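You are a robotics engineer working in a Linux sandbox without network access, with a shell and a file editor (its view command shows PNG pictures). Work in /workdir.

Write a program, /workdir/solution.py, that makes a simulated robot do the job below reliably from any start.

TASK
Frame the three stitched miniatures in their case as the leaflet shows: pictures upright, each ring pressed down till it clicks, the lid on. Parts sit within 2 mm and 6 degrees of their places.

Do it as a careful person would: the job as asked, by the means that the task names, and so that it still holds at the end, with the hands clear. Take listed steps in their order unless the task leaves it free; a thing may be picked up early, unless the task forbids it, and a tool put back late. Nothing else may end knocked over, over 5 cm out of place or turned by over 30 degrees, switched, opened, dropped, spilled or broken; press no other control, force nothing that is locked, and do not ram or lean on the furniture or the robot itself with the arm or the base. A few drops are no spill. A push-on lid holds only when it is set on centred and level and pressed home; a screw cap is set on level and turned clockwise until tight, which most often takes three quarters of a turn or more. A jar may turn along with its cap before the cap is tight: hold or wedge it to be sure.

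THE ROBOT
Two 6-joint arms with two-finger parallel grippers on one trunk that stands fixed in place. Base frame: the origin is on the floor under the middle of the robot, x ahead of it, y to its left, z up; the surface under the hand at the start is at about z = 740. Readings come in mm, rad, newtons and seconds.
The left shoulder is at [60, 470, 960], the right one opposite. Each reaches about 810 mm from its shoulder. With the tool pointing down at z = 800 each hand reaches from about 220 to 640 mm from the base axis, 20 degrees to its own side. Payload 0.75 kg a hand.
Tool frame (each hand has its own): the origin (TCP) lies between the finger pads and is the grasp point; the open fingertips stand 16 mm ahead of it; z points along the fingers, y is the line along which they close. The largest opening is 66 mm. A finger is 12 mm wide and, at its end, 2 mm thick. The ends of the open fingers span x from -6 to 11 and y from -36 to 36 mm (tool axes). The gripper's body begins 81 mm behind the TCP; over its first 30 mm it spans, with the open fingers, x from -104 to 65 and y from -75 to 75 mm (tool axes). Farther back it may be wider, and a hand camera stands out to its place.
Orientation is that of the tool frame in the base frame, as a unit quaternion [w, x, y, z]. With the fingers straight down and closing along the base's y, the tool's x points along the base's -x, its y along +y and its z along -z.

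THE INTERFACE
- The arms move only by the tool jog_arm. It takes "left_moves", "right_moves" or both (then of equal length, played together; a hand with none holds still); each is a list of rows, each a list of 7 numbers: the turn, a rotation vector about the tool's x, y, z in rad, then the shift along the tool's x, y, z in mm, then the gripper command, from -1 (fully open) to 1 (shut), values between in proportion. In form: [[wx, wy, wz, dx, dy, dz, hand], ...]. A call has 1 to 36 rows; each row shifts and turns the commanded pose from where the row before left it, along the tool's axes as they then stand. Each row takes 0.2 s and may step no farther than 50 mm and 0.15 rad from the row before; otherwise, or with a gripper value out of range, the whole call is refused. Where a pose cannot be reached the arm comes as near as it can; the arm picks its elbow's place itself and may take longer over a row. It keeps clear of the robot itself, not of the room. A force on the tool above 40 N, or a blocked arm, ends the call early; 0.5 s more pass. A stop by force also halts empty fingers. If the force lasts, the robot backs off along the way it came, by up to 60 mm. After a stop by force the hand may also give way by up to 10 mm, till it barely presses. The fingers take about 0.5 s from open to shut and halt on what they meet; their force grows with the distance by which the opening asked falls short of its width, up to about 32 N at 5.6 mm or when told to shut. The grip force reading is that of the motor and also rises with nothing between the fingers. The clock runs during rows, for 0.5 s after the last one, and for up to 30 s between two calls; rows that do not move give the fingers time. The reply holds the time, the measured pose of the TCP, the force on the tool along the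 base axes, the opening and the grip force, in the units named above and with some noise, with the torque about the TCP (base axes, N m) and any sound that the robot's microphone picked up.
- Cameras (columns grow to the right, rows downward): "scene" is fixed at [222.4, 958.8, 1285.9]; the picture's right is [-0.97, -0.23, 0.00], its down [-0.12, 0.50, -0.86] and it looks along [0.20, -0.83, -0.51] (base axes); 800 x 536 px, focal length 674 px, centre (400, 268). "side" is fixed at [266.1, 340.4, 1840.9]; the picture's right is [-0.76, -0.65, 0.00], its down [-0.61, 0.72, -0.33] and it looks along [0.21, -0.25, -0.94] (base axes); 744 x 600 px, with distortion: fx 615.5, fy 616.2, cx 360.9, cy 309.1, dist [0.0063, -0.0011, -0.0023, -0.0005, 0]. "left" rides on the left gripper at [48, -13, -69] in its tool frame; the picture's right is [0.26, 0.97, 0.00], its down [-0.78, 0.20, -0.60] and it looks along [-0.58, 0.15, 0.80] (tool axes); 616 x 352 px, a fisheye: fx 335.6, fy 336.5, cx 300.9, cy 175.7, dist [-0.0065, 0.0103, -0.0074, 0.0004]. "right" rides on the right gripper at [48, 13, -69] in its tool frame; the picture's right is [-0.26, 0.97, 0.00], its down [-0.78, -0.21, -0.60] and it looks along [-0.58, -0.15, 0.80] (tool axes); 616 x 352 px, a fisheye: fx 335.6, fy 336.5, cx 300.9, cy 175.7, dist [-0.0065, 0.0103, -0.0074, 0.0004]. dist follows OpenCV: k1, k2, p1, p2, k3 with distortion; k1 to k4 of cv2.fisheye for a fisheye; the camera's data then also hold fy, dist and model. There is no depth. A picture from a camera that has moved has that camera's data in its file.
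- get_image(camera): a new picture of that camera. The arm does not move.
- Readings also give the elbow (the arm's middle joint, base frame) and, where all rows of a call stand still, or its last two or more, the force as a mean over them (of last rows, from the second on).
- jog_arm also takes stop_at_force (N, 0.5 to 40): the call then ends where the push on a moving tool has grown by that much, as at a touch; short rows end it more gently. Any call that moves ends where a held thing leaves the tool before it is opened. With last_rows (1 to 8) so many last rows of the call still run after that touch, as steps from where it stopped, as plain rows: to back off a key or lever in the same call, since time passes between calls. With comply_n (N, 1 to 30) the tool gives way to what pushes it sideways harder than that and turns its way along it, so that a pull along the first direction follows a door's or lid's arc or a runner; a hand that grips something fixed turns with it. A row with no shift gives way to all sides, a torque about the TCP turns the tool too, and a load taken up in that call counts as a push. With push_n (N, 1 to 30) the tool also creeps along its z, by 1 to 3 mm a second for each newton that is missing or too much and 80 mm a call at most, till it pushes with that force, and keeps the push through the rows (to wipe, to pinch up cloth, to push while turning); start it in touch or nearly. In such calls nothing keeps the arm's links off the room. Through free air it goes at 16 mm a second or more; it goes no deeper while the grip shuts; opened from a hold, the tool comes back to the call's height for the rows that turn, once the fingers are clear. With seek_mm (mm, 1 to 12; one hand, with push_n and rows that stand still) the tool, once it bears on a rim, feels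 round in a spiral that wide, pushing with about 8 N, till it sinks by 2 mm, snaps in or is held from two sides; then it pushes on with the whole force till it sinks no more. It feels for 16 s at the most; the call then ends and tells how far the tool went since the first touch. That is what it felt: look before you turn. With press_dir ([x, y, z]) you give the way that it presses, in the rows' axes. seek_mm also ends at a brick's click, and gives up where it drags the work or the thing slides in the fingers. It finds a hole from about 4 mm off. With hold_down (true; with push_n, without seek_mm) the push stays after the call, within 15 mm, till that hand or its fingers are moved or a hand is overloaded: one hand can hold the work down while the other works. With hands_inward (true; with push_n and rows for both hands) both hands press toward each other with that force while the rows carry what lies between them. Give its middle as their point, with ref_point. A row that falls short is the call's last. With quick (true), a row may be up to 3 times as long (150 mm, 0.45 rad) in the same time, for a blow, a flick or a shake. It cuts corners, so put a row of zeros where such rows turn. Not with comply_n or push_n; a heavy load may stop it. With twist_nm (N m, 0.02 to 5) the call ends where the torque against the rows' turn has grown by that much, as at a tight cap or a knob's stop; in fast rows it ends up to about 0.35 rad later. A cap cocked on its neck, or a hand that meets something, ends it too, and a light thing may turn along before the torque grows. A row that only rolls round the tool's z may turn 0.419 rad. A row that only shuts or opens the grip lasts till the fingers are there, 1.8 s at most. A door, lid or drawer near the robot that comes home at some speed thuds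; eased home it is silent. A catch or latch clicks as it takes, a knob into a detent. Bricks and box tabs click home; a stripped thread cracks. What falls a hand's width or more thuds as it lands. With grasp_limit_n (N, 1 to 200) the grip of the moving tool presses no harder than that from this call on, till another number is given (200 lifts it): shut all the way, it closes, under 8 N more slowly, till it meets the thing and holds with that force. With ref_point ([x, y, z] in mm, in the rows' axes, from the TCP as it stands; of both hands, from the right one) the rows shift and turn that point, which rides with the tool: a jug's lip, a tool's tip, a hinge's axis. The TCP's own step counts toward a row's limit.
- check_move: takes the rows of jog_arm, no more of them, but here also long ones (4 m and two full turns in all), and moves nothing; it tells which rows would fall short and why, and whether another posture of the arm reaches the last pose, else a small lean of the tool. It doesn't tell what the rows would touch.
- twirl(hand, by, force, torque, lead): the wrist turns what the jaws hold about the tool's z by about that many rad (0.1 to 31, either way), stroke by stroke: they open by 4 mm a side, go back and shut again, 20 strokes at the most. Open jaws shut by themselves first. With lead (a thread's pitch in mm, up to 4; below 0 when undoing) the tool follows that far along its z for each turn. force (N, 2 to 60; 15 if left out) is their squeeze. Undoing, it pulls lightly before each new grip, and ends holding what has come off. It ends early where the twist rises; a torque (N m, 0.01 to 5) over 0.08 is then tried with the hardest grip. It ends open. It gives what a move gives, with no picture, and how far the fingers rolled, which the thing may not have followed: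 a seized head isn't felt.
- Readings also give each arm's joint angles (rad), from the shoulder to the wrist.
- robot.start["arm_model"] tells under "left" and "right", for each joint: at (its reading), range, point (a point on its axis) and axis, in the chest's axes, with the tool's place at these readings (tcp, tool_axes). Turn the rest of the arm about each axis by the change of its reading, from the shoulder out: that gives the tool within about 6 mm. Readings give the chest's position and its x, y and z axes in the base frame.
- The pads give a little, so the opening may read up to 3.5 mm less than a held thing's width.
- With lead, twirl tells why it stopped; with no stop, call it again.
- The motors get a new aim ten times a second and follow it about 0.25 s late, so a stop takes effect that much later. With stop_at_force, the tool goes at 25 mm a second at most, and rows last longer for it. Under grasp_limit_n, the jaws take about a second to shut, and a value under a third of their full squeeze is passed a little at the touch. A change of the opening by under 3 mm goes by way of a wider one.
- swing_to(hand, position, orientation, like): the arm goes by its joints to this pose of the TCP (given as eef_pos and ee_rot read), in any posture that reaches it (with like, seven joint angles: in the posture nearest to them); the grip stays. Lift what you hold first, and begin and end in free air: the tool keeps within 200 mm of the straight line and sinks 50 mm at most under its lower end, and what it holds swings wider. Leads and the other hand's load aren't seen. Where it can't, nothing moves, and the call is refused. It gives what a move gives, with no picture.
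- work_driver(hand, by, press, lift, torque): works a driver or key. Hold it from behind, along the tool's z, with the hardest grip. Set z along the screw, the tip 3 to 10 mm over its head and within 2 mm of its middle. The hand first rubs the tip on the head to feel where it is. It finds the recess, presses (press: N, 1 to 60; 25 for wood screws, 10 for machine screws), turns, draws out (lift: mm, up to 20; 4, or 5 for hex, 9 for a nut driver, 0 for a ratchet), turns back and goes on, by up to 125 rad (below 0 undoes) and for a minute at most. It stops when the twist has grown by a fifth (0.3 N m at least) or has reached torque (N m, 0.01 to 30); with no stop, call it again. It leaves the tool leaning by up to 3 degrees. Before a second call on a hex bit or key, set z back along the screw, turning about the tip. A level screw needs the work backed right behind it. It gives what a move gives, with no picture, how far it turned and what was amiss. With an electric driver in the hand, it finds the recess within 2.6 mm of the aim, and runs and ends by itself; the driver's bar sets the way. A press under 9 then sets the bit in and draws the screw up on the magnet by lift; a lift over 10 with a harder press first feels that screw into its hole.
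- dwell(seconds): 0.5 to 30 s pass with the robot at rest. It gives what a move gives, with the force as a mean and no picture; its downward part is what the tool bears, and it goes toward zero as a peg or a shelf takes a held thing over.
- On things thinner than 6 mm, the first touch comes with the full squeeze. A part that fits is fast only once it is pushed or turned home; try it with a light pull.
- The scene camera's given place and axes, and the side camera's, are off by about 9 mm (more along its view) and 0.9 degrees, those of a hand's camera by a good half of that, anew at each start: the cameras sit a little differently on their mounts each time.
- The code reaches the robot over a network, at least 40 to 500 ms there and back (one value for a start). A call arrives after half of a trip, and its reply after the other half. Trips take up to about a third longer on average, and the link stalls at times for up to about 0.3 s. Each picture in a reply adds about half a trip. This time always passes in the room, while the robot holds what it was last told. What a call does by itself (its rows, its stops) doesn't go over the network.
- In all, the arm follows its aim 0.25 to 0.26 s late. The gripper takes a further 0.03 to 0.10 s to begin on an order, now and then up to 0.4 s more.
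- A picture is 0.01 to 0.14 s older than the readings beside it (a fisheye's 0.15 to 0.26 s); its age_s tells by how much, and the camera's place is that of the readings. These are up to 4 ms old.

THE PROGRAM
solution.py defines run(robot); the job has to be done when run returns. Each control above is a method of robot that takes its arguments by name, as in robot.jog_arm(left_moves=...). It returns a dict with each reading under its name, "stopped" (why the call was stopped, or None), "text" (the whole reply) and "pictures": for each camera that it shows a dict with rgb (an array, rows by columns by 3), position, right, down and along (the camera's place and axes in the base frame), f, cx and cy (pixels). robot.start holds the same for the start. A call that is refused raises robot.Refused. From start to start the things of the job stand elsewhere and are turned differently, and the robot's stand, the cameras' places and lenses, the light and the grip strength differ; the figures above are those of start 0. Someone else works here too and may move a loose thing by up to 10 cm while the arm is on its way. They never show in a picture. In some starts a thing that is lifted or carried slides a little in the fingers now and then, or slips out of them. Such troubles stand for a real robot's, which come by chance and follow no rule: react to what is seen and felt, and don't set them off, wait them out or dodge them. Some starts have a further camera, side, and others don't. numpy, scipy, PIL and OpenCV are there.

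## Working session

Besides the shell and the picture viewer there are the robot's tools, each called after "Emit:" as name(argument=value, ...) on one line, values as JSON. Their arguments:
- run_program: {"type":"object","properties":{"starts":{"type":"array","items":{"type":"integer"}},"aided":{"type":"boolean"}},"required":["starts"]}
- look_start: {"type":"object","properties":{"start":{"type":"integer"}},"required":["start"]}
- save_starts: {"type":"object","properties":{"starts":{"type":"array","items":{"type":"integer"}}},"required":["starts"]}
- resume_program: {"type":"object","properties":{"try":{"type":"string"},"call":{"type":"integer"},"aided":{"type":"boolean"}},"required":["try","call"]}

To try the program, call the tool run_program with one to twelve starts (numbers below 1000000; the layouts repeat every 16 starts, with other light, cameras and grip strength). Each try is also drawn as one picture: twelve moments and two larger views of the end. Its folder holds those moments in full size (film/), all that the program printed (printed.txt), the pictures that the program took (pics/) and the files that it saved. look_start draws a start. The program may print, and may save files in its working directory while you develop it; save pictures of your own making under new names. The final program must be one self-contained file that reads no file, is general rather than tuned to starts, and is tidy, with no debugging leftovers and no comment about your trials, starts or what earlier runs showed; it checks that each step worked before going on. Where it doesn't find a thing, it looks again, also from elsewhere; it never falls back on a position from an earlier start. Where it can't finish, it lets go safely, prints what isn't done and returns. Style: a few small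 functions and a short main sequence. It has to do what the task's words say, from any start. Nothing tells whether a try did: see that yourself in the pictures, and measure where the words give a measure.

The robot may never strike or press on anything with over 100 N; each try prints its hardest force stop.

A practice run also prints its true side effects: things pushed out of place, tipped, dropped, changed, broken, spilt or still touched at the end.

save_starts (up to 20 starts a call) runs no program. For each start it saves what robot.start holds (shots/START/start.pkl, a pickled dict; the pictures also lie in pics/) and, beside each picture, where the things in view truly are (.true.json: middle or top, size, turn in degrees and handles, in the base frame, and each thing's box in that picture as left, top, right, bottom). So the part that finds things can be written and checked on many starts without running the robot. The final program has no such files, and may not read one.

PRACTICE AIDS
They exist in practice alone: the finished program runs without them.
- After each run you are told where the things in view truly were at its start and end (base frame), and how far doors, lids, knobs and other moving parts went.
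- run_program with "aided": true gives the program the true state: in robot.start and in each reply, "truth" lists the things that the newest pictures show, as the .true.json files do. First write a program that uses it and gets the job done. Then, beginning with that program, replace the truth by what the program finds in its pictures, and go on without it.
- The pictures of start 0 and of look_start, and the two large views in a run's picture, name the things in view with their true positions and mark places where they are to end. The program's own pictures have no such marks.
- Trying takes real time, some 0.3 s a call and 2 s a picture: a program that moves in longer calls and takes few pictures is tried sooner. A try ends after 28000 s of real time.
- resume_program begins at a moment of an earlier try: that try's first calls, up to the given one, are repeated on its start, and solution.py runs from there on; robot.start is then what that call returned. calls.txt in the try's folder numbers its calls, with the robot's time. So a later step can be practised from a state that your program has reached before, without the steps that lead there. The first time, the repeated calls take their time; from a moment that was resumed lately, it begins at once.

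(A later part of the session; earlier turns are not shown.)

```bash
cd /workdir; cat src/a_base.py src/b_things.py src/c_arm.py
```

```text
"""Frames three stitched miniatures in their case and puts the lid on.

Poses are 4x4 matrices in mm. They are given in the case's frame unless named otherwise: its
origin lies on the mat under the middle of the case, x points away from the robot (the way
that is "up" in the pictures), y to the left and z up. A part's origin is the middle of its
underside. Things are located by fitting their edges in the hand cameras' pictures.
"""
from collections import namedtuple
from contextlib import suppress
from copy import copy
from functools import cache, partial
from itertools import combinations, product

import cv2
import numpy as np
from numpy.linalg import inv, norm
from scipy.ndimage import gaussian_filter1d
from scipy.optimize import least_squares, linprog
from scipy.spatial.transform import Rotation

DEG = np.pi / 180


class Setback(Exception):
    """A step did not work out, and has to be looked at afresh."""


# ---------------------------------------------------------------- geometry

def pose(*vector):
    """The pose of a shift (x, y, z) and a rotation vector."""
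    matrix = np.eye(4)
    matrix[:3, 3] = vector[:3]
    if len(vector) > 3:
        matrix[:3, :3] = cv2.Rodrigues(np.array(vector[3:], float))[0]
    return matrix


def shift(x=0, y=0, z=0):
    return pose(x, y, z)


def turn(x=0, y=0, z=0):
    return pose(0, 0, 0, x, y, z)


def vector_of(matrix):
    return np.r_[matrix[:3, 3], Rotation.from_matrix(matrix[:3, :3]).as_rotvec()]


def apply(matrix, points):
    return np.asarray(points) @ matrix[:3, :3].T + matrix[:3, 3]


def carried(matrices, points):
    """The points under each of many poses."""
    return points @ np.swapaxes(matrices[..., :3, :3], -1, -2) + matrices[..., None, :3, 3]


def unit(v):
    return v / (norm(v, axis=-1, keepdims=True) + 1e-12)


def yaw_of(matrix):
    return np.arctan2(matrix[1, 0] - matrix[0, 1], matrix[0, 0] + matrix[1, 1])


def line(a, b, gap=2.4):
    """Points along a straight edge; like all edges, rows of a place and a direction."""
    a, b = np.array(a, float), np.array(b, float)
    count = max(2, round(norm(b - a) / gap))
    points = a + np.outer((np.arange(count) + 0.5) / count, b - a)
    return np.c_[points, np.tile(unit(b - a), (count, 1))]


def moved(at, edges):
    return np.c_[apply(at, edges[:, :3]), edges[:, 3:] @ at[:3, :3].T]


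def facing(edges, eye):
    """Those edges of an outline whose outer wall is turned toward the eye."""
    return edges[(np.cross(edges[:, 3:], [0, 0, 1]) * unit(eye - edges[:, :3])).sum(1) > 0.12]


def seen_at(edges, eye, z):
    """Where the lines of sight to the edges pass the height z."""
    points = edges[:, :3]
    return points + (eye - points) * (z - points[:, 2:]) / (eye[2] - points[:, 2:])


class Outline:
    """A superellipse with half sizes a and b; without a power, a rectangle."""

    def __init__(self, a, b, power=None, x=0, y=0):
        self.half, self.power, self.middle = np.array([a, b], float), power, np.array([x, y])

    def grown(self, by):
        return Outline(*(self.half + by), self.power, *self.middle)

    def holds(self, points):
        return norm((points[..., :2] - self.middle) / self.half, self.power or np.inf, -1) < 1

    def edges(self, z=0, count=72):
        if not self.power:
            ends = [[*self.middle + self.half * s, z] for s in ((1, 1), (-1, 1), (-1, -1), (1, -1))]
            return np.vstack([line(ends[i - 1], ends[i]) for i in range(4)])
        angles = np.arange(count) * 2 * np.pi / count
        ways = np.c_[np.cos(angles), np.sin(angles)]
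        points = self.middle + self.half * ways / norm(ways, self.power, 1)[:, None]
        out = unit(np.sign(ways) * abs(ways) ** (self.power - 1) / self.half)
        return np.c_[points, 0 * angles + z, -out[:, 1], out[:, 0], 0 * angles]

    def hollow(self, top, floor, eye):
        """The edges that show of a hollow with this outline."""
        low = self.edges(floor)
        return np.vstack([self.edges(top), low[self.grown(-1.2).holds(seen_at(low, eye, top))]])


# ---------------------------------------------------------------- pictures

def sample(image, pixels):
    flat = pixels.reshape(-1, 2).astype(np.float32)
    table = np.pad(flat, ((0, 1024 - len(flat) % 1024), (0, 0))).reshape(-1, 1024, 2)
    values = cv2.remap(image, table, None, cv2.INTER_LINEAR, borderMode=cv2.BORDER_REPLICATE)
    channels = image.shape[2:]
    return values.reshape(-1, *channels)[:len(flat)].reshape(*pixels.shape[:-1], *channels)


def opponent(rgb):
    """Brightness and two colour differences."""
    return rgb @ np.array([[1 / 3, 1 / 3, 1 / 3], [1, -1, 0], [0, 0.8, -0.8]], np.float32).T


def edge_maps(image, blur=1.3):
    """How clearly an edge passes each pixel, for 12 directions across the edge."""
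    smooth = cv2.GaussianBlur(image, (0, 0), blur)
    light = cv2.GaussianBlur(image[..., 0], (0, 0), 4) + 25
    gx, gy = cv2.Sobel(smooth, -1, 1, 0) / 8, cv2.Sobel(smooth, -1, 0, 1) / 8
    xx, xy, yy = [(a * b).sum(2) / light ** 2 for a, b in ((gx, gx), (gx, gy), (gy, gy))]
    energy, maps = xx + yy + 1e-9, []
    for angle in np.arange(12) * np.pi / 12:
        c, s = float(np.cos(angle)), float(np.sin(angle))
        share = np.square((xx * c * c + 2 * xy * c * s + yy * s * s) / energy)
        maps.append(cv2.GaussianBlur(share * share * energy / (energy + 0.02 ** 2), (0, 0), 1))
    return np.array(maps)


class View:
    """A fisheye picture, the camera's pose and the pixels that nothing hides."""

    def __init__(self, picture, camera):
        self.camera, self.dist = camera, [*picture["dist"][::-1], 1]
        self.focal = np.array([picture["f"], picture["fy"]])
        self.centre = np.array([picture["cx"], picture["cy"]])
        self.rgb = picture["rgb"].astype(np.float32)
        self.image, self.maps, self.faint, self.white = opponent(self.rgb), None, 0.03, 0
        self.clear = np.pad(np.ones(np.array(self.rgb.shape[:2]) - 6, np.float32), 3)

    @property
    def eye(self):
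        return self.camera[:3, 3]

    def pixels(self, points):
        local = apply(inv(self.camera), points)
        angle = np.arctan2(norm(local[..., :2], axis=-1), local[..., 2])
        bent = angle * np.polyval(self.dist, np.minimum(angle ** 2, 1.6))
        return self.centre + self.focal * unit(local[..., :2]) * bent[..., None]

    def rays(self, pixels):
        flat = (np.asarray(pixels) - self.centre) / self.focal
        bent = norm(flat, axis=-1, keepdims=True)
        angle = bent / np.polyval(self.dist, bent ** 2)
        local = np.concatenate([unit(flat) * np.sin(angle), np.cos(angle)], -1)
        return local @ self.camera[:3, :3].T

    def shows(self, pixels):
        return sample(self.clear, pixels) > 0.99

    def without(self, bodies):
        """This view less what the convex bodies, each given by its corners, cover."""
        rest = copy(self)
        rest.clear = self.clear.copy()
        for corners in bodies:
            hull = cv2.convexHull(np.round(self.pixels(corners)).astype(np.int32))
            cv2.fillConvexPoly(rest.clear, hull, 0)
            cv2.polylines(rest.clear, [hull], True, 0, 6)
        return rest

    def colours(self, points):
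        """The logarithms of green, of red over green and of green over blue."""
        r, g, b = np.moveaxis(np.log(sample(self.rgb, self.pixels(points)) + 4), -1, 0)
        return np.stack([g, r - g, g - b], -1) - self.white

    def trace(self, model, at):
        """The model's edges in sight: points, pixels, normals and the length each stands for."""
        edges = model(apply(inv(at), self.eye))
        points = apply(at, edges[:, :3])
        pixels = self.pixels(points)
        along = unit(self.pixels(apply(at, edges[:, :3] + 0.2 * edges[:, 3:])) - pixels)
        length = np.minimum(norm(pixels - np.roll(pixels, 1, 0), axis=1), 4) / 4
        keep = self.shows(pixels)
        return points[keep], pixels[keep], (along[:, ::-1] * [-1, 1])[keep], length[keep]

    def match(self, pixels, normals, doubt):
        """How far along each normal the likeliest edge lies, and how sure that is."""
        steps = np.arange(-np.ceil(2.5 * doubt) - 2, np.ceil(2.5 * doubt) + 2.1, 0.5)
        across = pixels[:, None] + steps[:, None] * normals[:, None]
        side = (normals[:, ::-1] * [1, -1])[:, None]
        profile = sum(sample(self.image, across + k * side) for k in (-1.5, 0, 1.5)) / 3
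        slope = norm(gaussian_filter1d(profile, 1.4, axis=1, order=1), axis=2)
        slope = 2 * slope / (profile[..., 0].mean(1, keepdims=True) + 25)
        a, b, c = slope[:, :-2], slope[:, 1:-1], slope[:, 2:]
        peak = (b > a) & (b >= c) & self.shows(across[:, 1:-1])
        offset = steps[1:-1] + peak * 0.25 * (a - c) / np.minimum(a - 2 * b + c, -1e-9)
        weight = (peak * b ** 2 / (b ** 2 + self.faint ** 2)) ** 2
        weight = weight * np.exp(-0.5 * (offset / doubt) ** 2)
        best = np.arange(len(pixels)), weight.argmax(1)
        return offset[best], weight[best] ** 2 / (weight.sum(1) + 1e-6)

    def slide(self, model, at, reach):
        """The best match, and its pose, up to reach pixels across the line of sight."""
        points, pixels, normals, length = self.trace(model, at)
        if length.sum() < 10:
            return 0, at
        if self.maps is None:
            self.maps = edge_maps(self.image)
        some = np.diff(np.floor(np.cumsum(length) * min(1, 250 / length.sum())), prepend=0) > 0
        way = np.round(np.arctan2(*normals[some].T[::-1]) / np.pi * 12).astype(int) % 12
        moves = np.mgrid[-reach:reach + 1:2, -reach:reach + 1:2].reshape(2, -1).T
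        spots = np.round(pixels[some]).astype(int) + moves[:, None]
        x, y = np.moveaxis(np.clip(spots, 0, np.array(self.clear.shape[::-1]) - 1), -1, 0)
        scores = np.where(self.clear[y, x] > 0, self.maps[way, y, x], 0.2).mean(1)
        before, after = self.rays([pixels.mean(0), pixels.mean(0) + moves[scores.argmax()]])
        return scores.max(), pose(*(after - before) * norm(points.mean(0) - self.eye)) @ at

    def find(self, model, guesses, leeway, reach, tries=3):
        """The best fit that starts from one of the most promising guesses."""
        starts = sorted(((*self.slide(model, at, reach), at) for at in guesses), key=lambda s: -s[0])
        fits = [Fit(self, model, at, leeway, start) for _, start, at in starts[:tries]]
        return max(fits, key=lambda fit: fit.score)


class Fit:
    """The pose, near a guess, at which a model's edges lie on those in a view.

    leeway is the guess's likely error, in its own axes: shifts in mm, then turns in degrees.
    score is the share of the edges in sight that was found, less a little for straying.
    """

    def __init__(self, view, model, guess, leeway, start):
        self.pose = start
        prior = np.diag(1 / (np.array(leeway) * [1, 1, 1, DEG, DEG, DEG]) ** 2)
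        for doubt in (4, 3, 2.5, 2, 1.5, 1, 1, 1):
            points, pixels, normals, length = view.trace(model, self.pose)
            offset, sure = view.match(pixels, normals, doubt)
            moved = view.pixels(points + 0.1 * self.pose[:3, :3].T[:, None])
            slopes = 10 * ((moved - pixels) * normals).sum(2).T
            slopes = np.c_[slopes, np.cross(apply(inv(self.pose), points), slopes)]
            weighted = slopes.T * sure * length * 2 / doubt ** 2
            self.firmness = weighted @ slopes + prior
            pull = weighted @ offset - prior @ vector_of(inv(guess) @ self.pose)
            self.pose = self.pose @ pose(*np.linalg.solve(self.firmness, pull))
        self.length = length.sum()
        stray = vector_of(inv(guess) @ self.pose)
        self.score = sure @ length / (self.length + 3) - 0.004 * stray @ prior @ stray


# ---------------------------------------------------------------- the things

TABLE, BASE_TOP, POCKET_FLOOR, VELVET_TOP = -9, 11, 15, 19
FRAME_HEIGHT, FRAME_WALL, BACK_FLOOR = 7.95, 4.58, 5
BOARD, MAT = Outline(165, 390, x=40), Outline(160.7, 384.6, x=40)
BASE, VELVET = Outline(44.5, 110.5), Outline(38, 103.85)
TABS = [Outline(54, 10, y=77.5), Outline(54, 10, y=-77.5), Outline(10, 120)]
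LEAFLET = Outline(100, 225, x=325)
SHAPES = {"oval": (29, 24, 2), "round": (27, 27, 2), "square": (25, 25, 4.4)}
POCKETS = {shape: Outline(*SHAPES[shape], y=y).grown(0.65) for shape, y in zip(SHAPES, (68, 0, -68))}

FLOWERS = [(7.4, 12.7), (9, 8.7), (10.15, 4.3), (10.5, -0.3), (4.5, -3.7), (6.7, -8.3), (5.25, -12)]
STARS = [(13.5, -2.1), (8.65, -10.9), (2.2, -4.3), (-3.4, -13), (-11.1, -6.4), (-15.3, 2.4),
         (7.7, 14.3), (-5.4, 15.4)]
MOTIFS = {
    "posy": [Outline(1.9, 1.9, 2, *at).edges(0, 8) for at in FLOWERS],
    "moon": [Outline(1.15, 1.15, 2, *at).edges(0, 6) for at in STARS]
    + [Outline(10.5, bulge, 2, y=0.5).edges(0, 40)[3:18] for bulge in (11.4, 4.55)],
    "sampler": [line([size * a, 0, 0], [0, size * b, 0], size / 4)
                for size, a, b in product((6.05, 9.1, 16.15), (-1, 1), (-1, 1))],
}


def case_edges(eye):
    foot, step = facing(BASE.edges(0), eye), BASE.edges(BASE_TOP)
    return np.vstack([
        foot[~np.any([tab.grown(4).holds(foot) for tab in TABS], 0)],
        step[~VELVET.grown(1).holds(seen_at(step, eye, VELVET_TOP))],
        facing(VELVET.edges(BASE_TOP), eye), VELVET.edges(VELVET_TOP),
        *[pocket.hollow(VELVET_TOP, POCKET_FLOOR, eye) for pocket in POCKETS.values()]])


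def filled_case_edges(parts, eye):
    """The edges of the case that the parts in it leave in sight, and the rims of the rings."""
    edges = case_edges(eye)
    for part in parts:
        for z in (VELVET_TOP, part.pose[2, 3] + part.height):
            edges = edges[~part.outline.grown(2).holds(apply(inv(part.pose), seen_at(edges, eye, z)))]
    rings = [part for part in parts if part.kind == "ring"]
    return np.vstack([edges] + [moved(ring.pose, ring.outline.edges(ring.height)) for ring in rings])


def board_edges(parts, eye):
    return np.vstack([filled_case_edges(parts, eye), MAT.edges(0)[::2]])


class Part:
    """A thing to put in. It sinks by depth into its home and fits there in so many ways.

    pinch is the height at which the fingertips take it, and pose is where it was seen last.
    """
    least_score = 0.45      # for a fit to be believed

    def __init__(self, name, outline, height, home, depth, ways, pinch):
        self.name, self.outline, self.handle, self.height = name, outline, outline, height
        self.home, self.depth, self.ways, self.pinch = home, depth, ways, pinch
        self.pose, self.base, self.window, self.grips_tried = None, None, 0, []
        self.done, self.has_to_click = False, False

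    def bodies(self):
        """Convex bodies, by their corners, that cover what it hides."""
        rim = self.outline.edges(0)[:, :3]
        for piece in np.array_split(np.arange(len(rim)), 24):
            points = rim[np.r_[piece[0] - 1, piece]]
            points = np.vstack([points, points * [*self.window / self.outline.half, 1]])
            yield apply(self.pose, np.vstack([points, points + [0, 0, self.height]]))
< truncated lines 334-467 >
...p in (([BOARD], 0), (TABS, 5), ([BASE], BASE_TOP), ([VELVET], VELVET_TOP),
                          (POCKETS.values(), POCKET_FLOOR)):
        z[np.any([outline.holds(points) for outline in outlines], 0)] = top
    z = np.where(LEAFLET.holds(points), TABLE + 1.75 * (points[..., 0] - 225), z)
    for part in parts:
        local = (points[..., :2] - part.pose[:2, 3]) @ turn(z=yaw_of(part.pose))[:2, :2]
        z = np.maximum(z, part.surface(local) + local @ part.pose[2, :2] + part.pose[2, 3])
    return z


def resting_poses(part, spot, others):
    """The ways in which a part can lie near a spot: flat, or tipped over an edge or another part."""
    poses, points = [], part.underside()
    for below, nudge in product(([other for other in others if other.done], others),
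                                ((0, 0), (7, 0), (-7, 0), (0, 7), (0, -7))):
        heights = ground(points + [*np.add(spot[:2], nudge), 0], below)
        a, b, z = linprog([0, 0, 1], -points - [0, 0, 1], -heights, bounds=(None, None)).x
        at = pose(*spot[:2], z, np.arctan(b), -np.arctan(a), 0)
        if all(norm((at[2] - other[2]) * [25, 25, 0, 1]) > 2 for other in poses):
            poses.append(at)
    return poses


# ---------------------------------------------------------------- the arms

UPPER_ARM, FOREARM, HAND = (59.6, 0, 300), 300, 199.7
TIP = shift(3.9, 0, 16.35)                  # between the fingertips, in the tool's frame
JOINT_LOW = np.array([-1.6, -1.0, 0.45, -1.6, 0.2, -3.0])
JOINT_HIGH = np.array([1.6, 1.215, 2.75, 1.6, 2.05, 3.0])
SAG = np.array([-0.5, -21, -5, 0, -2.5, -1]) / 1000       # what an aim has to lead a joint by,
FRICTION = np.array([2.5, 15, 3.5, 2.5, 1.5, 2.5]) / 1000   # and further by this along its motion
RUN_UP = np.array([5, -12, -15, -14, 15, 10]) / 1000
TRAVEL_HEIGHT = 85
STAND_FRONT, STAND_TOP = 126, -118          # what the hand keeps clear of, in the shoulder's frame
BODY = np.array([[x, y, z] for x, z, wide in (
    (17, -20, 51), (-15, -20, 51), (30, -46, 64), (-28, -55, 64), (25, -79, 75), (-25, -79, 75),
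    (42, -63, 25), (58, -72, 25), (68, -86, 25), (-65, -110, 24), (-104, -98, 24), (-118, -125, 24),
) for y in np.linspace(-wide, wide, wide // 7)])    # outmost points of the hand, in the tool's frame


def forward(q):
    """The tool's pose in the shoulder's frame."""
    return (turn(z=q[0]) @ turn(y=q[1]) @ pose(*UPPER_ARM, 0, q[2], 0) @ pose(0, 0, FOREARM, 0, 0, q[3])
            @ turn(y=q[4]) @ pose(0, 0, HAND, 0, 0, q[5]))


def inverse(tool):
    """The joint angles for one or many poses of the tool in the shoulder's frame."""
    x, y, z = (tool[..., :3, 3] - HAND * tool[..., :3, 2]).T
    upper, crook = norm(UPPER_ARM), np.arctan2(UPPER_ARM[0], UPPER_ARM[2])
    bend = np.arccos(np.clip((x * x + y * y + z * z - upper ** 2 - FOREARM ** 2) / (2 * upper * FOREARM), -1, 1))
    waist = np.arctan2(y, x)
    pitch = np.arctan2(np.hypot(x, y), z) - np.arctan2(np.sin(bend), upper / FOREARM + np.cos(bend))
    m = Rotation.from_euler("ZY", np.stack([waist, pitch + bend], -1)).inv().as_matrix() @ tool[..., :3, :3]
    return np.stack([waist, pitch - crook, bend + crook, np.arctan2(m[..., 1, 2], m[..., 0, 2]),
                     np.arccos(np.clip(m[..., 2, 2], -1, 1)), np.arctan2(m[..., 2, 1], -m[..., 2, 0])], -1)


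def pointing(heading, lean):
    """The tool's turn with the fingers down, leaning toward a heading."""
    return turn(z=heading) @ turn(y=np.pi - lean)


def finger_bodies(width):
    """Convex bodies that cover the fingers, in the tool's frame."""
    blade = [[8.8, 0, 16.4], [-1, 0, 16.4], [8.8, 2.2, 16.4], [20.4, 5.1, -41.5], [20.4, 27.4, -41.5],
             [-29, 7.8, -61], [1, 34, -61]]
    root = [[x, y, z] for y in (5.5, 31) for x, z in ((19, -37), (28, -46), (32, -53), (32, -63), (-29, -63))]
    shares = np.linspace(0, 1, 5)[:, None, None, None]
    for body, side in product((blade, root), (-1, 1)):
        corners = (np.array(body) + [0, width / 2, 0]) * [1, side, 1]
        yield (corners[:, None] * shares + corners * (1 - shares)).reshape(-1, 3)


def finger_edges(width, eye):
    """The fingers' silhouette, in the tool's frame."""
    edges = []
    for side in (-1, 1):
        near, far, back, near_root, back_root, far_root = (np.array([
            [8.8, 0, 16.35], [-1, 0, 16.35], [8.8, 2.2, 16.35],
            [20.4, 5.1, -41.5], [20.4, 27.4, -41.5], [-22, 5.8, -41.5]]) + [0, width / 2, 0]) * [1, side, 1]
        edges.append(line(back, 0.3 * back + 0.7 * back_root, 1.7))
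        if width / 2 - side * eye[1] > 10:
            edges += [line(near, far, 1)[1:-1], line(far, far_root, 1.5)]
        elif width / 2 - side * eye[1] < -3:
            edges.append(line(near, near_root))
    return np.vstack(edges)


class Arm:
    """One arm and its camera. It learns from the case where its joints truly stand."""

    def __init__(self, robot, side):
        self.robot, self.side, self.sign = robot, side, 1 if side == "left" else -1
        self.shoulder = shift(60, 470 * self.sign, 960)
        self.stated_mount = (shift(48.1, -12.6 * self.sign, -69.1)
                             @ turn(z=np.pi / 2 - 0.2595 * self.sign) @ turn(x=-0.6387))
        self.mount, self.mount_gaps = self.stated_mount, []
        self.errors, self.sightings, self.snaps = np.zeros(15), [], 0
        self.errors[:3] = self.shoulder[:3, 3] - [500, 0, 740 - TABLE]
        self.take_readings(robot.start)
        self.aim, self.opening, self.lead = self.read, 66, np.zeros(6)
        self.course, self.trim, self.mat_colour = inverse(self.read), np.zeros(6), 0

    def take_readings(self, reply):
        w, x, y, z = reply[self.side + "_ee_rot"]
        tool = pose(*reply[self.side + "_eef_pos"], *Rotation.from_quat([x, y, z, w]).as_rotvec())
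        self.read, self.width = inv(self.shoulder) @ tool, reply[self.side + "_width"]
        self.force, self.angles = reply[self.side + "_force"], reply[self.side + "_joint angles"]
        self.snaps += "snap" in reply["text"] or "click" in reply["text"]

    @staticmethod
    def true_pose(q, errors):
        """errors: the shoulder's place, the joints' offsets and the hand's skew."""
        return pose(*errors[:3]) @ forward(q + errors[3:9]) @ pose(*errors[9:])

    @property
    def tool(self):
        return self.true_pose(inverse(self.read), self.errors)

    def joints_for(self, tool):
        return inverse(pose(*-self.errors[:3]) @ tool @ inv(pose(*self.errors[9:]))) - self.errors[3:9]

    def strain(self, tool, bend=0):
        """Zero for an easy pose; it rises toward the joints' limits, and as the elbow falls short of a bend."""
        q = self.joints_for(tool)
        room = (np.minimum(q - JOINT_LOW, JOINT_HIGH - q) / [1, 0.14, 0.14, 0.5, 0.3, 0.4]).min(-1)
        stretch = np.maximum(bend - q[..., 2], 0) / 0.3
        hand = carried(turn(z=-self.errors[3]) @ pose(*-self.errors[:3]) @ tool, BODY)
        free = ((hand[..., 0] > STAND_FRONT) | (hand[..., 2] > STAND_TOP)).all(-1)
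        return np.where(free & (room > 0.2), np.maximum(1 - room, 0) ** 2 + stretch ** 2, np.inf)

    def bearing(self, spot):
        """The heading and the distance from the shoulder to a spot."""
        x, y = np.asarray(spot)[:2] - self.errors[:2]
        return np.arctan2(y, x), np.hypot(x, y)

    def send(self, aims):
        """Aims the joints at each of these angles in turn."""
        rows = []
        for q in aims:
            aim = forward(np.clip(q, JOINT_LOW, JOINT_HIGH))
            step = vector_of(inv(self.aim) @ aim)
            for left in range(int(max(norm(step[:3]) / 49, norm(step[3:]) / 0.148)) + 1, 0, -1):
                step = vector_of(inv(self.aim) @ aim) / left
                way, swing = step[:3].round(1).tolist(), step[3:].round(4).tolist()
                rows.append([*swing, *way, float(1 - self.opening / 33)])
                self.aim = self.aim @ pose(*way, *swing)
        for first in range(0, len(rows), 36):
            if trouble := self.jog(rows[first:first + 36]):
                self.aim = self.read
                raise Setback(trouble)

    def jog(self, rows):
        """Plays the rows. Returns what went wrong, if anything."""
        try:
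            reply = self.robot.jog_arm(**{self.side + "_moves": rows})
        except self.robot.Refused as refusal:
            return f"a move was refused: {refusal}"
        self.take_readings(reply)
        dbg.reply(self, reply)  #DBG
        return reply["stopped"] or "out of reach" in reply["text"] and "a pose was out of reach"

    def anchor(self):
        """Gives the robot the aim outright, since rows only tell steps and a stop may shift it."""
        aim = self.shoulder @ self.aim
        with suppress(self.robot.Refused):
            self.take_readings(self.robot.swing_to(
                hand=self.side, position=aim[:3, 3].tolist(), like=list(self.angles),
                orientation=np.roll(Rotation.from_matrix(aim[:3, :3]).as_quat(), 1).tolist()))
            dbg.log("anchored", (inverse(self.aim) - inverse(self.read)) * 1000)  #DBG

    def follow(self, path, start=None):
        """Goes through these joint angles, leading each joint by its sag and friction."""
        aims, self.course = [], inverse(self.read) if start is None else start
        for q in path:
            self.lead = np.clip(self.lead + (q - self.course) / 0.003, -1, 1)
            aims.append(q + SAG + self.trim + FRICTION * self.lead)
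            self.course = q
        self.send(aims + aims[-1:])

    def nudge(self, held, ways):
        """Takes what it holds through small moves (x, y, z, yaw), sparing the sticky elbow."""
        q, free = inverse(self.read), np.eye(6)[[0, 1, 3, 4, 5]] / 1000
        start, ends = self.tool @ held, [self.true_pose(q + step, self.errors) @ held for step in free]
        slopes = np.array([[*(end - start)[:3, 3], *vector_of(end @ inv(start))[3:] * [25, 25, 50]] for end in ends])
        steps = np.linalg.solve(slopes @ slopes.T + 0.01 ** 2 * np.eye(5), slopes[:, [0, 1, 2, 5]]).T @ free
        self.follow(self.course + np.array(ways) * [1, 1, 1, 50] @ steps, self.course)

    def between(self, start, end, pace):
        """Joint angles along a straight line, pace mm apart, with the wrist rolling evenly."""
        first, last = self.joints_for(start), self.joints_for(end)
        swing = Rotation.align_vectors([end[:3, 2]], [start[:3, 2]])[0].as_rotvec()
        way = end[:3, 3] - start[:3, 3]
        count = int(max(norm(way) / pace, abs(last - first).max() / 0.13)) + 1
        for share in np.arange(1, count + 1) / count:
            q = self.joints_for(pose(*share * way) @ start @ turn(*share * swing @ start[:3, :3]))
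            yield np.r_[q[:5], first[5] + share * (last[5] - first[5])]

    def move(self, *targets, pace=30):
        self.follow([q for ends in zip((self.tool, *targets), targets) for q in self.between(*ends, pace)])

    def travel(self, target, height=TRAVEL_HEIGHT):
        """Goes up, across and down, with the fingertips at least at this height in between."""
        ends = [shift(z=max(0, height - (at @ TIP)[2, 3])) @ at for at in (self.tool, target)]
        self.move(*ends, target)

    def settle(self, target, close_enough):
        """Comes to the target from the same side again and again, till it stops close enough.

        The wrist keeps the fingers from swinging sideways, where they would meet a part.
        """
        goal = self.joints_for(target)
        start = forward(goal + RUN_UP)
        sideways = (inv(forward(goal) @ TIP) @ start @ TIP)[1, 3] / (HAND + TIP[2, 3])
        run_up = inverse(start @ shift(z=-HAND) @ turn(x=sideways) @ shift(z=HAND)) - goal
        for count in range(8):
            self.follow([goal + share * run_up for share in (0.5, 1, 1, 0.5, 0)])
            self.trim = np.clip(self.trim + (goal - inverse(self.read)) / (count + 1.5), -0.02, 0.02)
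            if close_enough():
                break
        dbg.log("  settle", count + 1, (self.tool - target)[:3, 3], self.trim * 1000)  #DBG

    def park(self):
        home = shift(*self.errors[:2] + [250, 0], 200) @ pointing(0, 0)
        if norm(self.tool[:3, 3] - home[:3, 3]) > 40:
            self.travel(home)

    def grip(self, opening):
        self.opening = min(opening, 66)
        self.send([inverse(self.aim)] * 3)

    def picture(self):
        """A new picture. Its camera's place tells the tool's pose more finely than the readings do."""
        picture = self.robot.get_image(camera=self.side)["pictures"][self.side]
        axes = Rotation.from_matrix(np.c_[picture["right"], picture["down"], picture["along"]])
        tool = inv(self.shoulder) @ pose(*picture["position"], *axes.as_rotvec()) @ inv(self.stated_mount)
        self.mount_gaps.append(vector_of(inv(tool) @ self.read))
        self.read = tool @ pose(*np.median(self.mount_gaps, 0))
        dbg.log("   gap", self.side, self.mount_gaps[-1] * [1, 1, 1, 1e3, 1e3, 1e3], self.snaps)  #DBG
        return picture

    def look(self):
        view = View(self.picture(), self.tool @ self.mount)
        view.white = self.mat_colour
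        view = view.without(apply(self.tool, body) for body in finger_bodies(self.width))
        dbg.view(self, view)  #DBG
        return view

    def learn_mount(self):
        """Finds how the camera sits on the hand, from the fingers at several openings."""
        fits = []
        for opening in (38, 47, 56, 66):
            self.grip(opening)
            view = View(self.picture(), self.stated_mount)
            view.faint = 0.12
            guesses = [shift(*by) for by in product(range(-12, 13, 3), repeat=3)] + [fit.pose for fit in fits]
            fits.append(view.find(partial(finger_edges, self.width), guesses, (6, 6, 6, 0.4, 0.4, 0.4), 4, 8))
            dbg.log("fingers", self.side, fits[-1].score, fits[-1].pose)  #DBG
        self.mount = inv(pose(*np.median([vector_of(fit.pose) for fit in fits], 0))) @ self.stated_mount

    def learn_joints(self, view, fit):
        """Adds a sighting of the case, and fits the arm's errors to all of them."""
        seen = inv(fit.pose) @ view.camera @ inv(self.mount)
        doubt = inv(fit.firmness) + np.diag([0.3] * 3 + [0.1 * DEG] * 3) ** 2
        self.sightings.append((inverse(self.read), inv(seen), np.linalg.cholesky(inv(doubt)).T))
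        spread = [300, 300, 5, 0.3, 0.03, 0.03, 0.04, 0.04, 0.06, 1, 1, 1, 0.007, 0.007, 0.007]

        def misses(errors):
            return np.concatenate([errors * (np.arange(15) > 2) / spread] + [
                weight @ vector_of(self.true_pose(q, errors) @ back) for q, back, weight in self.sightings])
        self.errors = least_squares(misses, self.errors, x_scale=spread,
                                    loss="soft_l1" if len(self.sightings) > 3 else "linear").x
        dbg.log("learn", self.side, fit.score, fit.pose, self.errors * np.r_[1, 1, 1, [1000] * 6, 1, 1, 1, [1000] * 3])  #DBG
```

```bash
cd /workdir; sed -n 60,205p src/b_things.py
```

```text
    def bodies(self):
        """Convex bodies, by their corners, that cover what it hides."""
        rim = self.outline.edges(0)[:, :3]
        for piece in np.array_split(np.arange(len(rim)), 24):
            points = rim[np.r_[piece[0] - 1, piece]]
            points = np.vstack([points, points * [*self.window / self.outline.half, 1]])
            yield apply(self.pose, np.vstack([points, points + [0, 0, self.height]]))

    def surface(self, points):
        """The height of its top over points in its own frame."""
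        return np.where(self.outline.holds(points), self.height, -np.inf)

    def colour_fits(self, view, at):
        return np.median(view.colours(apply(at, self.outline.grown(-3).edges(self.height)[:, :3])) @ [0, 1, -1]) < 0.45

    def underside(self, margin=0):
        sizes = np.linspace(1, max(0.1, np.min(self.window / self.outline.half)), 4)
        return np.vstack([self.outline.grown(margin).edges(0, 36)[:, :3] * size for size in sizes])

    def highest(self, at):
        """The height of the highest point of its underside, in a pose."""
        return apply(at, self.outline.edges(0)[:, :3])[:, 2].max()

    def upper_edges(self, eye):
        """The edges that still show when it has sunk into its home."""
        edges = self.edges(eye)
        return edges[edges[:, 2] > 0]

    def yaws(self):
        """Turns about the vertical that cover all the ways in which it can look."""
        return np.arange(0, 2 * np.pi / self.ways, 4 / self.outline.half.max())

    def nearest_home(self):
        """Its home, in that one of its ways which is nearest to how it is turned now."""
        step = 2 * np.pi / self.ways
        return self.home @ turn(z=round(yaw_of(self.pose) / step) * step)

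    def offset(self):
        """How what goes on it has to follow it; never all the way round, lest small turns add up."""
        yaw = 0.5 * yaw_of(inv(self.nearest_home()) @ self.pose) if self.kind == "back" else 0
        return shift(*self.pose[:3, 3]) @ turn(z=yaw) @ inv(self.home)


class Frame(Part):
    """A frame's wooden back."""
    kind, floor, least_score = "back", BACK_FLOOR, 0.37

    def __init__(self, shape, level=POCKET_FLOOR, depth=VELVET_TOP - POCKET_FLOOR, pinch=4.35):
        home, ways = shift(*POCKETS[shape].middle, level), {"oval": 2, "round": 720, "square": 4}[shape]
        super().__init__(f"{shape} {self.kind}", Outline(*SHAPES[shape]), FRAME_HEIGHT, home, depth, ways, pinch)
        self.inner = self.outline.grown(-FRAME_WALL)

    def edges(self, eye):
        return np.vstack([self.outline.edges(self.height), facing(self.outline.edges(0), eye),
                          self.inner.hollow(self.height, self.floor, eye)])

    def colour_fits(self, view, at):
        rim = np.median(view.colours(apply(at, self.inner.grown(2.3).edges(self.height)[:, :3])), 0)
        walls = np.vstack([facing(self.outline.edges(4), apply(inv(at), view.eye)),
                           facing(self.inner.edges(6) * [1, 1, 1, -1, -1, -1], apply(inv(at), view.eye))])
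        wall = np.median(view.colours(apply(at, walls[:, :3])), 0) if len(walls) else rim
        self.col = np.r_[rim, wall] * 10  #DBG
        return rim[1] - rim[2] < 0.45 and (max(rim[2], wall[2] - 0.1) > 0.45) == (self.kind == "ring")

    def surface(self, points):
        return np.where(self.inner.holds(points), self.floor or -np.inf, super().surface(points))


class Ring(Frame):
    """A frame's brass ring: like the back, but without a floor."""
    kind, floor, least_score = "ring", 0, Part.least_score

    def __init__(self, shape):
        super().__init__(shape, POCKET_FLOOR + FRAME_HEIGHT, 9, 2.7)
        self.window, self.has_to_click, self.motif = self.inner.half, True, np.zeros((0, 6))

    def edges(self, eye):
        return super().edges(eye) if self.has_to_click else self.upper_edges(eye)

    def upper_edges(self, eye):
        near = facing(np.vstack([self.inner.edges(self.height), self.outline.edges(0)]), eye)
        return np.vstack([self.outline.edges(self.height), near, self.motif])

    def join(self):
        """Once it has clicked, it is one thing with its miniature and its back."""
        miniature, self.base, self.has_to_click = self.base, None, False
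        self.pose = self.pose @ turn(z=yaw_of(inv(self.pose) @ miniature.pose))
        self.motif = moved(inv(self.home) @ miniature.home, miniature.motif)
        self.ways, self.depth = miniature.ways, miniature.base.depth


class Miniature(Part):
    kind = "miniature"

    def __init__(self, shape, name, ways):
        home = shift(*POCKETS[shape].middle, POCKET_FLOOR + BACK_FLOOR)
        super().__init__(name, Outline(*SHAPES[shape]).grown(-5), 13, home, 3, ways, 5.5)
        self.motif = moved(shift(z=13.2), np.vstack(MOTIFS[name]))

    def edges(self, eye):
        """The stitching and the silhouette, which runs over the rounded shoulder or the foot."""
        foot, wide, high = self.outline.edges(0), 2.3, 2.7
        out, up = np.cross(foot[:, 3:], [0, 0, 1]), np.array([0, 0, 1])
        core = foot[:, :3] - wide * out + (self.height - high) * up
        u, v = ((eye - core) * out).sum(1, keepdims=True) / wide, (eye - core)[:, 2:] / high
        angle = np.arctan2(-u, v) - 1 / np.hypot(u, v)
        shoulder = core + wide * np.cos(angle) * out + high * np.sin(angle) * up
        return np.vstack([np.c_[np.where(angle > 0, shoulder, foot[:, :3]), foot[:, 3:]], self.motif])


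class Lid(Part):
    """The glazed lid. Its wooden edges show only faintly against the table."""
    kind, least_score = "lid", 0.32

    def __init__(self):
        super().__init__("lid", BASE, 28.5, shift(z=BASE_TOP), VELVET_TOP - BASE_TOP, 2, 35)
        self.handle, self.inner = Outline(7.7, 7.7, 2), BASE.grown(-5.75)
        self.window = self.inner.half

    def edges(self, eye):
        return np.vstack([BASE.edges(self.height), facing(BASE.edges(0), eye),
                          self.inner.hollow(self.height, 0, eye), self.handle.edges(48.5, 24)])

    def surface(self, points):
        return np.where(self.handle.grown(20).holds(points), 49, super().surface(points) + 3)


def kit():
    """The parts, in the order of the leaflet."""
    backs = [Frame(shape) for shape in SHAPES]
    miniatures = [Miniature("oval", "posy", 1), Miniature("round", "moon", 1), Miniature("square", "sampler", 4)]
    rings = [Ring(shape) for shape in SHAPES]
    for back, miniature, ring in zip(backs, miniatures, rings):
        miniature.base, ring.base = back, miniature
    return [*backs, *miniatures, *rings, Lid()]


def ground(points, parts=()):
    """The height of whatever lies highest at each point."""
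    z = np.full(points.shape[:-1], TABLE)
    for outlines, top in (([BOARD], 0), (TABS, 5), ([BASE], BASE_TOP), ([VELVET], VELVET_TOP),
                          (POCKETS.values(), POCKET_FLOOR)):
        z[np.any([outline.holds(points) for outline in outlines], 0)] = top
    z = np.where(LEAFLET.holds(points), TABLE + 1.75 * (points[..., 0] - 225), z)
    for part in parts:
        local = (points[..., :2] - part.pose[:2, 3]) @ turn(z=yaw_of(part.pose))[:2, :2]
```

```bash
cd /workdir; cat src/d_find.py src/e_plan.py
```

```text
# ---------------------------------------------------------------- looking

NOT_SEEN = "it is not to be seen lying face up"


def plane(xs, ys, z, gap=2):
    x, y = np.mgrid[xs[0]:xs[1]:gap, ys[0]:ys[1]:gap]
    return np.stack([x, y, 0.0 * x + z], -1)


def clearance(tools, points, parts=()):
    """How high the lowest of these points of the tool stands over what lies below it."""
    places = carried(tools, points)
    return (places[..., 2] - ground(places, parts)).min(-1)


def look_at(arm, spot, distance, swing=0, lean=0, roll=0):
    """Takes a picture with the spot above the fingers, from as near to that stance as may be."""
    tools = []
    for further, more in sorted(product(range(0, 300, 30), range(0, 45, 6)), key=lambda o: o[0] + 4 * o[1]):
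        tool = pointing(arm.bearing(spot)[0] + swing * DEG, min(lean + more, 45) * DEG) @ turn(z=roll * DEG)
        sight = apply(tool @ arm.mount, unit(np.array([0, -0.22, 1])) * (distance + further))
        tools.append(shift(*spot - sight) @ tool)
    tools = np.array(tools)
    fine = (arm.strain(tools) < 0.3) & (clearance(tools, BODY) > 72) & ((tools @ TIP)[:, 2, 3] > 68)
    if not fine.any():
        raise Setback("there is no way to look there")
    arm.travel(tools[fine.argmax()])
    return arm.look()


def spot_case(view, parts=()):
    """Fits the case where the view shows the most of its red velvet."""
    grid = plane((-170, 190), (-350, 350), VELVET_TOP)
    red = view.colours(grid) @ [0, 1, -1]
    red = cv2.blur(np.where(view.shows(view.pixels(grid)), red, np.median(red)), (104, 38))
    x, y, _ = grid.reshape(-1, 3)[red.argmax()]
    guesses = [pose(x, y, z, 0, 0, yaw * DEG) for yaw in range(-30, 31, 3) for z in (-15, 0, 15)]
    fit = view.find(partial(filled_case_edges, parts), guesses + [np.eye(4)], (30, 30, 20, 4, 4, 4), 24, 6)
    fit = view.find(partial(board_edges, parts), [fit.pose], (30, 30, 20, 4, 4, 4), 0)
    dbg.draw(view, partial(board_edges, parts), fit, "spot")  #DBG
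    return fit


def calibrate(arm):
    """Finds the case, then learns the arm's errors by looking at it in many postures."""
    arm.anchor()
    arm.learn_mount()
    for y, distance in product((0, 150, -150), (340, 280)):
        view = look_at(arm, np.array([0, y, 0]), distance, lean=5)
        fit = spot_case(view)
        if fit.score > 0.4:
            arm.learn_joints(view, fit)
            mat = apply(fit.pose, plane((-110, 190), (-300, 300), 0, 10))
            arm.mat_colour = np.median(view.colours(mat[view.shows(view.pixels(mat))]), 0)
            break
    else:
        raise Setback("the case is not to be seen")
    for distance, swing, lean, roll in ((250, 0, 0, 0), (220, 50, 20, 45), (220, -50, 20, -45), (190, 0, 30, 0),
                                        (200, 0, 10, 80), (170, 0, 5, 35), (170, 0, 5, -35), (200, 0, 10, -80)):
        with suppress(Setback):
            view = look_at(arm, np.array([0, 30 * arm.sign, VELVET_TOP]), distance, swing, lean, roll)
            guesses = [turn(z=yaw * DEG) for yaw in (-2, 0, 2)]
            fit = view.find(partial(board_edges, ()), guesses, (15, 15, 15, 3, 3, 3), 24)
            dbg.draw(view, partial(board_edges, ()), fit, "cal")  #DBG
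            if fit.score > 0.35:
                arm.learn_joints(view, fit)
    if len(arm.sightings) < 4:
        raise Setback(f"the {arm.side} hand sees the case too badly")
    arm.park()


def round_spots(view, z, radii, least):
    """Places at height z that have edges on all sides, at a distance between the radii."""
    grid = plane((-290, 250), (-620, 620), z, 1.5)
    pixels = view.pixels(grid)
    near = view.shows(pixels) & (unit(view.eye - grid)[..., 2] > 0.55)
    maps, reach = np.minimum(edge_maps(sample(view.image, pixels), 0.9), 0.5) * near, round(radii[1] / 1.5)
    sides = []
    for k in range(24):
        kernel = np.zeros((2 * reach + 1,) * 2, np.uint8)
        way = np.array([np.cos(k * np.pi / 12), np.sin(k * np.pi / 12)]) / 1.5
        cv2.line(kernel, *[np.round(reach + r * way).astype(int) for r in radii], 1)
        sides.append(cv2.dilate(maps[k % 12], kernel, borderValue=0))
    closed = cv2.GaussianBlur(2 * np.mean(sides, 0), (0, 0), reach / 10)
    peaks = (closed == cv2.dilate(closed, np.ones((21, 21)))) & (closed > least) & (ground(grid) < 20)
    return grid[peaks][np.argsort(-closed[peaks])]


def fit_lying(view, part, spot, others):
    """Fits a part that lies near a spot, turned any way."""
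    guesses = [rest @ turn(z=yaw) for rest in resting_poses(part, spot, others) for yaw in part.yaws()]
    reach = 2 * round(7 * view.focal[0] / norm(view.eye - spot))
    return view.find(part.edges, guesses, (15, 15, 1.5, 3, 3, 20), reach)


def fallen_pose(views, part, spot):
    """Where two of the views agree that a part lies near a spot, at whatever height and slant."""
    slants = [turn(x, y) for x, y in product(np.arange(-3, 4) / 4, repeat=2) if np.hypot(x, y) < 0.8]
    guesses = [shift(*spot[:2], z) @ slant @ turn(z=yaw)
               for z, slant, yaw in product((4, 16, 28), slants, part.yaws()[::2])]
    leeway, poses = (30, 30, 15, 10, 10, 20), []
    for view in views:
        rough = view.find(part.edges, guesses, leeway, 40, 20).pose
        fit = view.find(part.edges, [rough @ turn(z=yaw) for yaw in part.yaws()], leeway, 4)
        dbg.log("FALLEN", part.name, fit.score, fit.pose, dbg.true(part.name))  #DBG
        if fit.score > part.least_score + 0.1 and part.colour_fits(view, fit.pose):
            poses.append(fit.pose)
    return next((a for a, b in combinations(poses, 2) if norm((a - b)[:3, 2:] * [25, 1]) < 3), None)


class Bench:
    """The arms, and what is known of the parts."""

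    def __init__(self, robot):
        self.arms, self.parts = [Arm(robot, "left"), Arm(robot, "right")], kit()

    def others(self, part=None):
        return [other for other in self.parts if other is not part and other.pose is not None]

    def placed(self):
        return [part for part in self.parts if part.done]

    def use(self, arm):
        for other in self.arms:
            if other is not arm:
                other.park()
        return arm

    def nearest_arm(self, spot):
        return min(self.arms, key=lambda arm: arm.bearing(spot)[1])

    def look_at(self, spot, distance, **stance):
        return look_at(self.use(self.nearest_arm(spot)), np.asarray(spot), distance, **stance)

    def follow_case(self):
        """Looks whether the case has been moved, and if so takes the frame of reference along."""
        fit = spot_case(self.look_at((0, 0, VELVET_TOP), 280, lean=5), self.placed())
        dbg.log("CASE", fit.score, fit.pose)  #DBG
        yaw = yaw_of(fit.pose)
        if fit.score > 0.45 and norm([*fit.pose[:2, 3], 100 * yaw]) > 3:
            for arm in self.arms:
                arm.errors[:3] = apply(turn(z=-yaw) @ shift(*-fit.pose[:2, 3]), arm.errors[:3])
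                arm.errors[3] -= yaw

    def identify(self, view, spot, parts):
        """The parts that may lie at a spot, with their fits; the likeliest comes first."""
        fits = [(fit_lying(view, part, spot, self.others(part)), part) for part in parts]
        fits = [(fit, part) for fit, part in fits if fit.score > 0.4 and part.colour_fits(view, fit.pose)]
        fits.sort(key=lambda pair: -pair[0].score)
        dbg.log("identify", spot, *[f"{p.name} {f.score:.2f}" for f, p in fits[:3]], *[x for f, p in fits[:1] for x in (f.pose, dbg.true(p.name), getattr(p, "col", ""))])  #DBG
        [dbg.draw(view, p.edges, f, p.name) for f, p in fits[:1]]  #DBG
        return fits

    def close_view(self, spot, part, **stance):
        return self.look_at(spot, 230 if part.kind == "lid" else 175, lean=4, **stance)

    def examine(self, view, spot, parts):
        """Notes which of the parts a close view shows at a spot."""
        for fit, part in self.identify(view, spot, parts)[:1]:
            if fit.score > part.least_score + 0.07:
                part.pose = fit.pose

    def loose(self, lid):
        return [part for part in self.parts if not part.done and (part.kind == "lid") == lid]

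    def take_stock(self, view):
        """Notes the parts that a view shows, looking closer where it leaves a doubt."""
        for z, radii, parts in ((44, (6, 12), self.loose(True)), (6, (17, 31), self.loose(False))):
            for spot in round_spots(view, z, radii, 0.88):
                known = [other.pose[:3, 3] + [0, 0, 6] for other in self.others()]
                sight = unit(spot - view.eye)
                if all(part.pose is not None for part in parts) or any(
                        norm(np.cross(place - view.eye, sight)) < 27 for place in known):
                    continue
                fits = self.identify(view, spot, parts)
                if fits and fits[0][0].score > max([0.5] + [fit.score for fit, _ in fits[1:]]) + 0.1:
                    fits[0][1].pose = fits[0][0].pose
                elif fits and fits[0][0].score > 0.48:
                    self.examine(self.close_view(spot, parts[0]), spot, parts)

    def search(self, wanted, near):
        """Looks over the board and the table, outward from a spot, till the parts are found."""
        spots = sorted(product((-150, 0, 140), range(-440, 441, 176), [0]), key=lambda s: norm(np.subtract(s, near)))
        for (distance, swing), spot in product(((270, 0), (210, 30)), spots):
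            if all(part.pose is not None for part in wanted):
                return
            with suppress(Setback):
                view = self.look_at(spot, distance, swing=swing, lean=-6)
                dbg.tag("survey")  #DBG
                self.take_stock(view)

    def revisit(self, part, last):
        """Looks for a part where it was last, from up to three sides."""
        spot, views = apply(last, [0, 0, 6]), []
        for roll in (0, 60, -60):
            views.append(self.close_view(spot, part, roll=roll))
            fit = views[-1].find(part.upper_edges, [last], (5, 5, 4, 5, 5, 6), 16)
            dbg.log("refind", fit.score, fit.pose, dbg.true(part.name))  #DBG
            dbg.tag("refind", part.name, last)  #DBG
            if fit.score > 0.68 and BASE.holds(spot):
                part.pose = fit.pose
            else:
                self.examine(views[-1], spot, self.loose(part.kind == "lid"))
            if part.pose is not None:
                return
        part.pose = fallen_pose(views, part, spot)

    def find(self, part):
        """Makes sure where a part lies now."""
        last, part.pose = part.pose, None
        if last is not None:
            self.revisit(part, last)
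        self.search([part], (0, 0, 0) if last is None else last[:3, 3])
        if part.pose is None:
            raise Setback(NOT_SEEN)


# ---------------------------------------------------------------- choosing a grip

Plan = namedtuple("Plan", "cost arm grip goal")
STEADY_BEND = 1.15      # an arm with a straighter elbow stops less exactly


@cache
def grips(part):
    """The tool's poses, in a part's frame, for pinching its sides, and how awkward each is."""
    heading, lean = np.array(list(product(range(0, 360, 15), [*range(-30, 40, 5), *range(40, 53, 3)]))).T * DEG
    poses = [shift(z=part.pinch + 2.3 * abs(np.sin(b))) @ pointing(a, b)
             @ inv(TIP @ shift(1.1 + np.clip(13 * b, -3.5, 3.5))) for a, b in zip(heading, lean)]
    is_round = part.handle.power == 2 and np.ptp(part.handle.half) == 0
    askew = 0.3 * (part.kind == "lid") * np.sin(heading) ** 2 if is_round else 4 * np.sqrt(abs(np.sin(2 * heading)))
    return np.array(poses), (lean / np.where(lean < 0, 0.4, 0.6)) ** 2 + askew


def span(part, grip):
    """A part's width between the fingers."""
    return 2 / norm(unit(grip[:2, 1]) / part.handle.half, part.handle.power)


def crowding(tools, width, others):
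    """By how much the open hand, in these poses, lacks room."""
    fingers = np.array([[x, side * (width / 2 + out), z] for x in (-2, 10) for side in (-1, 1)
                        for out, z in ((3, 16.4), (9, 16.4), (13, 8), (20, -8))])
    return sum(np.maximum(0.5 - clearance(tools, fingers, others), 0)
               + np.maximum(11 - clearance(tools, BODY, others), 0) / 2)


def best_plan(bench, part, start, goals, limit=20):
    """The arm and the grip that take a part from start to one of the goals most easily."""
    (held, awkward), plans = grips(part), []
    failures = sum(abs(start @ held - tool)[:, :3, :3].max((1, 2)) < 0.3 for tool in part.grips_tried)
    awkward = awkward * (2 if BASE.holds(goals[0][:3, 3]) else 1) + 0.7 * failures
    for arm in bench.arms:
        taking = awkward + arm.strain(start @ held, STEADY_BEND - 0.1)
        can = taking < limit
        for goal in goals if can.any() else ():
            costs = taking[can] + arm.strain(goal @ held[can], STEADY_BEND)
            plans += [Plan(cost, arm, grip, goal) for cost, grip in zip(costs, held[can])]
    best = Plan(99, None, None, None)
    for plan in sorted(plans, key=lambda plan: plan.cost):
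        if plan.cost >= min(best.cost, limit):
            break
        tools = np.array([start, shift(z=2.5) @ plan.goal]) @ plan.grip
        cost = plan.cost + crowding(tools, span(part, plan.grip), bench.others(part))
        best = min(best, plan._replace(cost=cost), key=lambda plan: plan.cost)
    return best


def turned(at, ways):
    return [at @ turn(z=2 * np.pi * k / ways) for k in range(ways)]


def stopovers(bench, part):
    """Free, level poses in which a part can be put down on its way; the handiest come first."""
    start, home, room = part.pose[:3, 3], part.home[:3, 3], np.vstack([part.underside(), part.underside(9)])

    def detour(spot):
        stretch = max(bench.nearest_arm(end).bearing(spot)[1] for end in (start, home))
        return 4 * max(stretch, 560) + norm(start[:2] - spot) + norm(home[:2] - spot)
    for spot in sorted(product((-185, -165, -87, -40, 20, 85), range(-440, 441, 40)), key=detour):
        for at in turned(shift(*spot), 8):
            heights = ground(apply(at, room), bench.others(part))
            if np.ptp(heights) == 0 and heights[0] <= 0:
                yield shift(z=heights[0]) @ at


def choose_plan(bench, part):
    """Straight to its home if one grip serves; else to a stopover, for another grip or hand."""
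    homes = turned(part.home, min(part.ways, 12))
    plan = best_plan(bench, part, part.pose, homes)
    for rank, stop in enumerate(stopovers(bench, part)):
        toll = 1.4 + 0.02 * rank
        if toll >= plan.cost:
            break
        first = best_plan(bench, part, part.pose, [stop], plan.cost - toll)
        cost = toll + first.cost + best_plan(bench, part, stop, homes, plan.cost - toll - first.cost).cost
        plan = min(plan, first._replace(cost=cost), key=lambda plan: plan.cost)
    if plan.cost > 15:
        raise Setback("no hand can get at it")
    dbg.log("PLAN", part.name, plan.arm.side, plan.cost, "lean", np.degrees(np.arcsin(-plan.grip[2, 0])), plan.goal)  #DBG
    return plan
```

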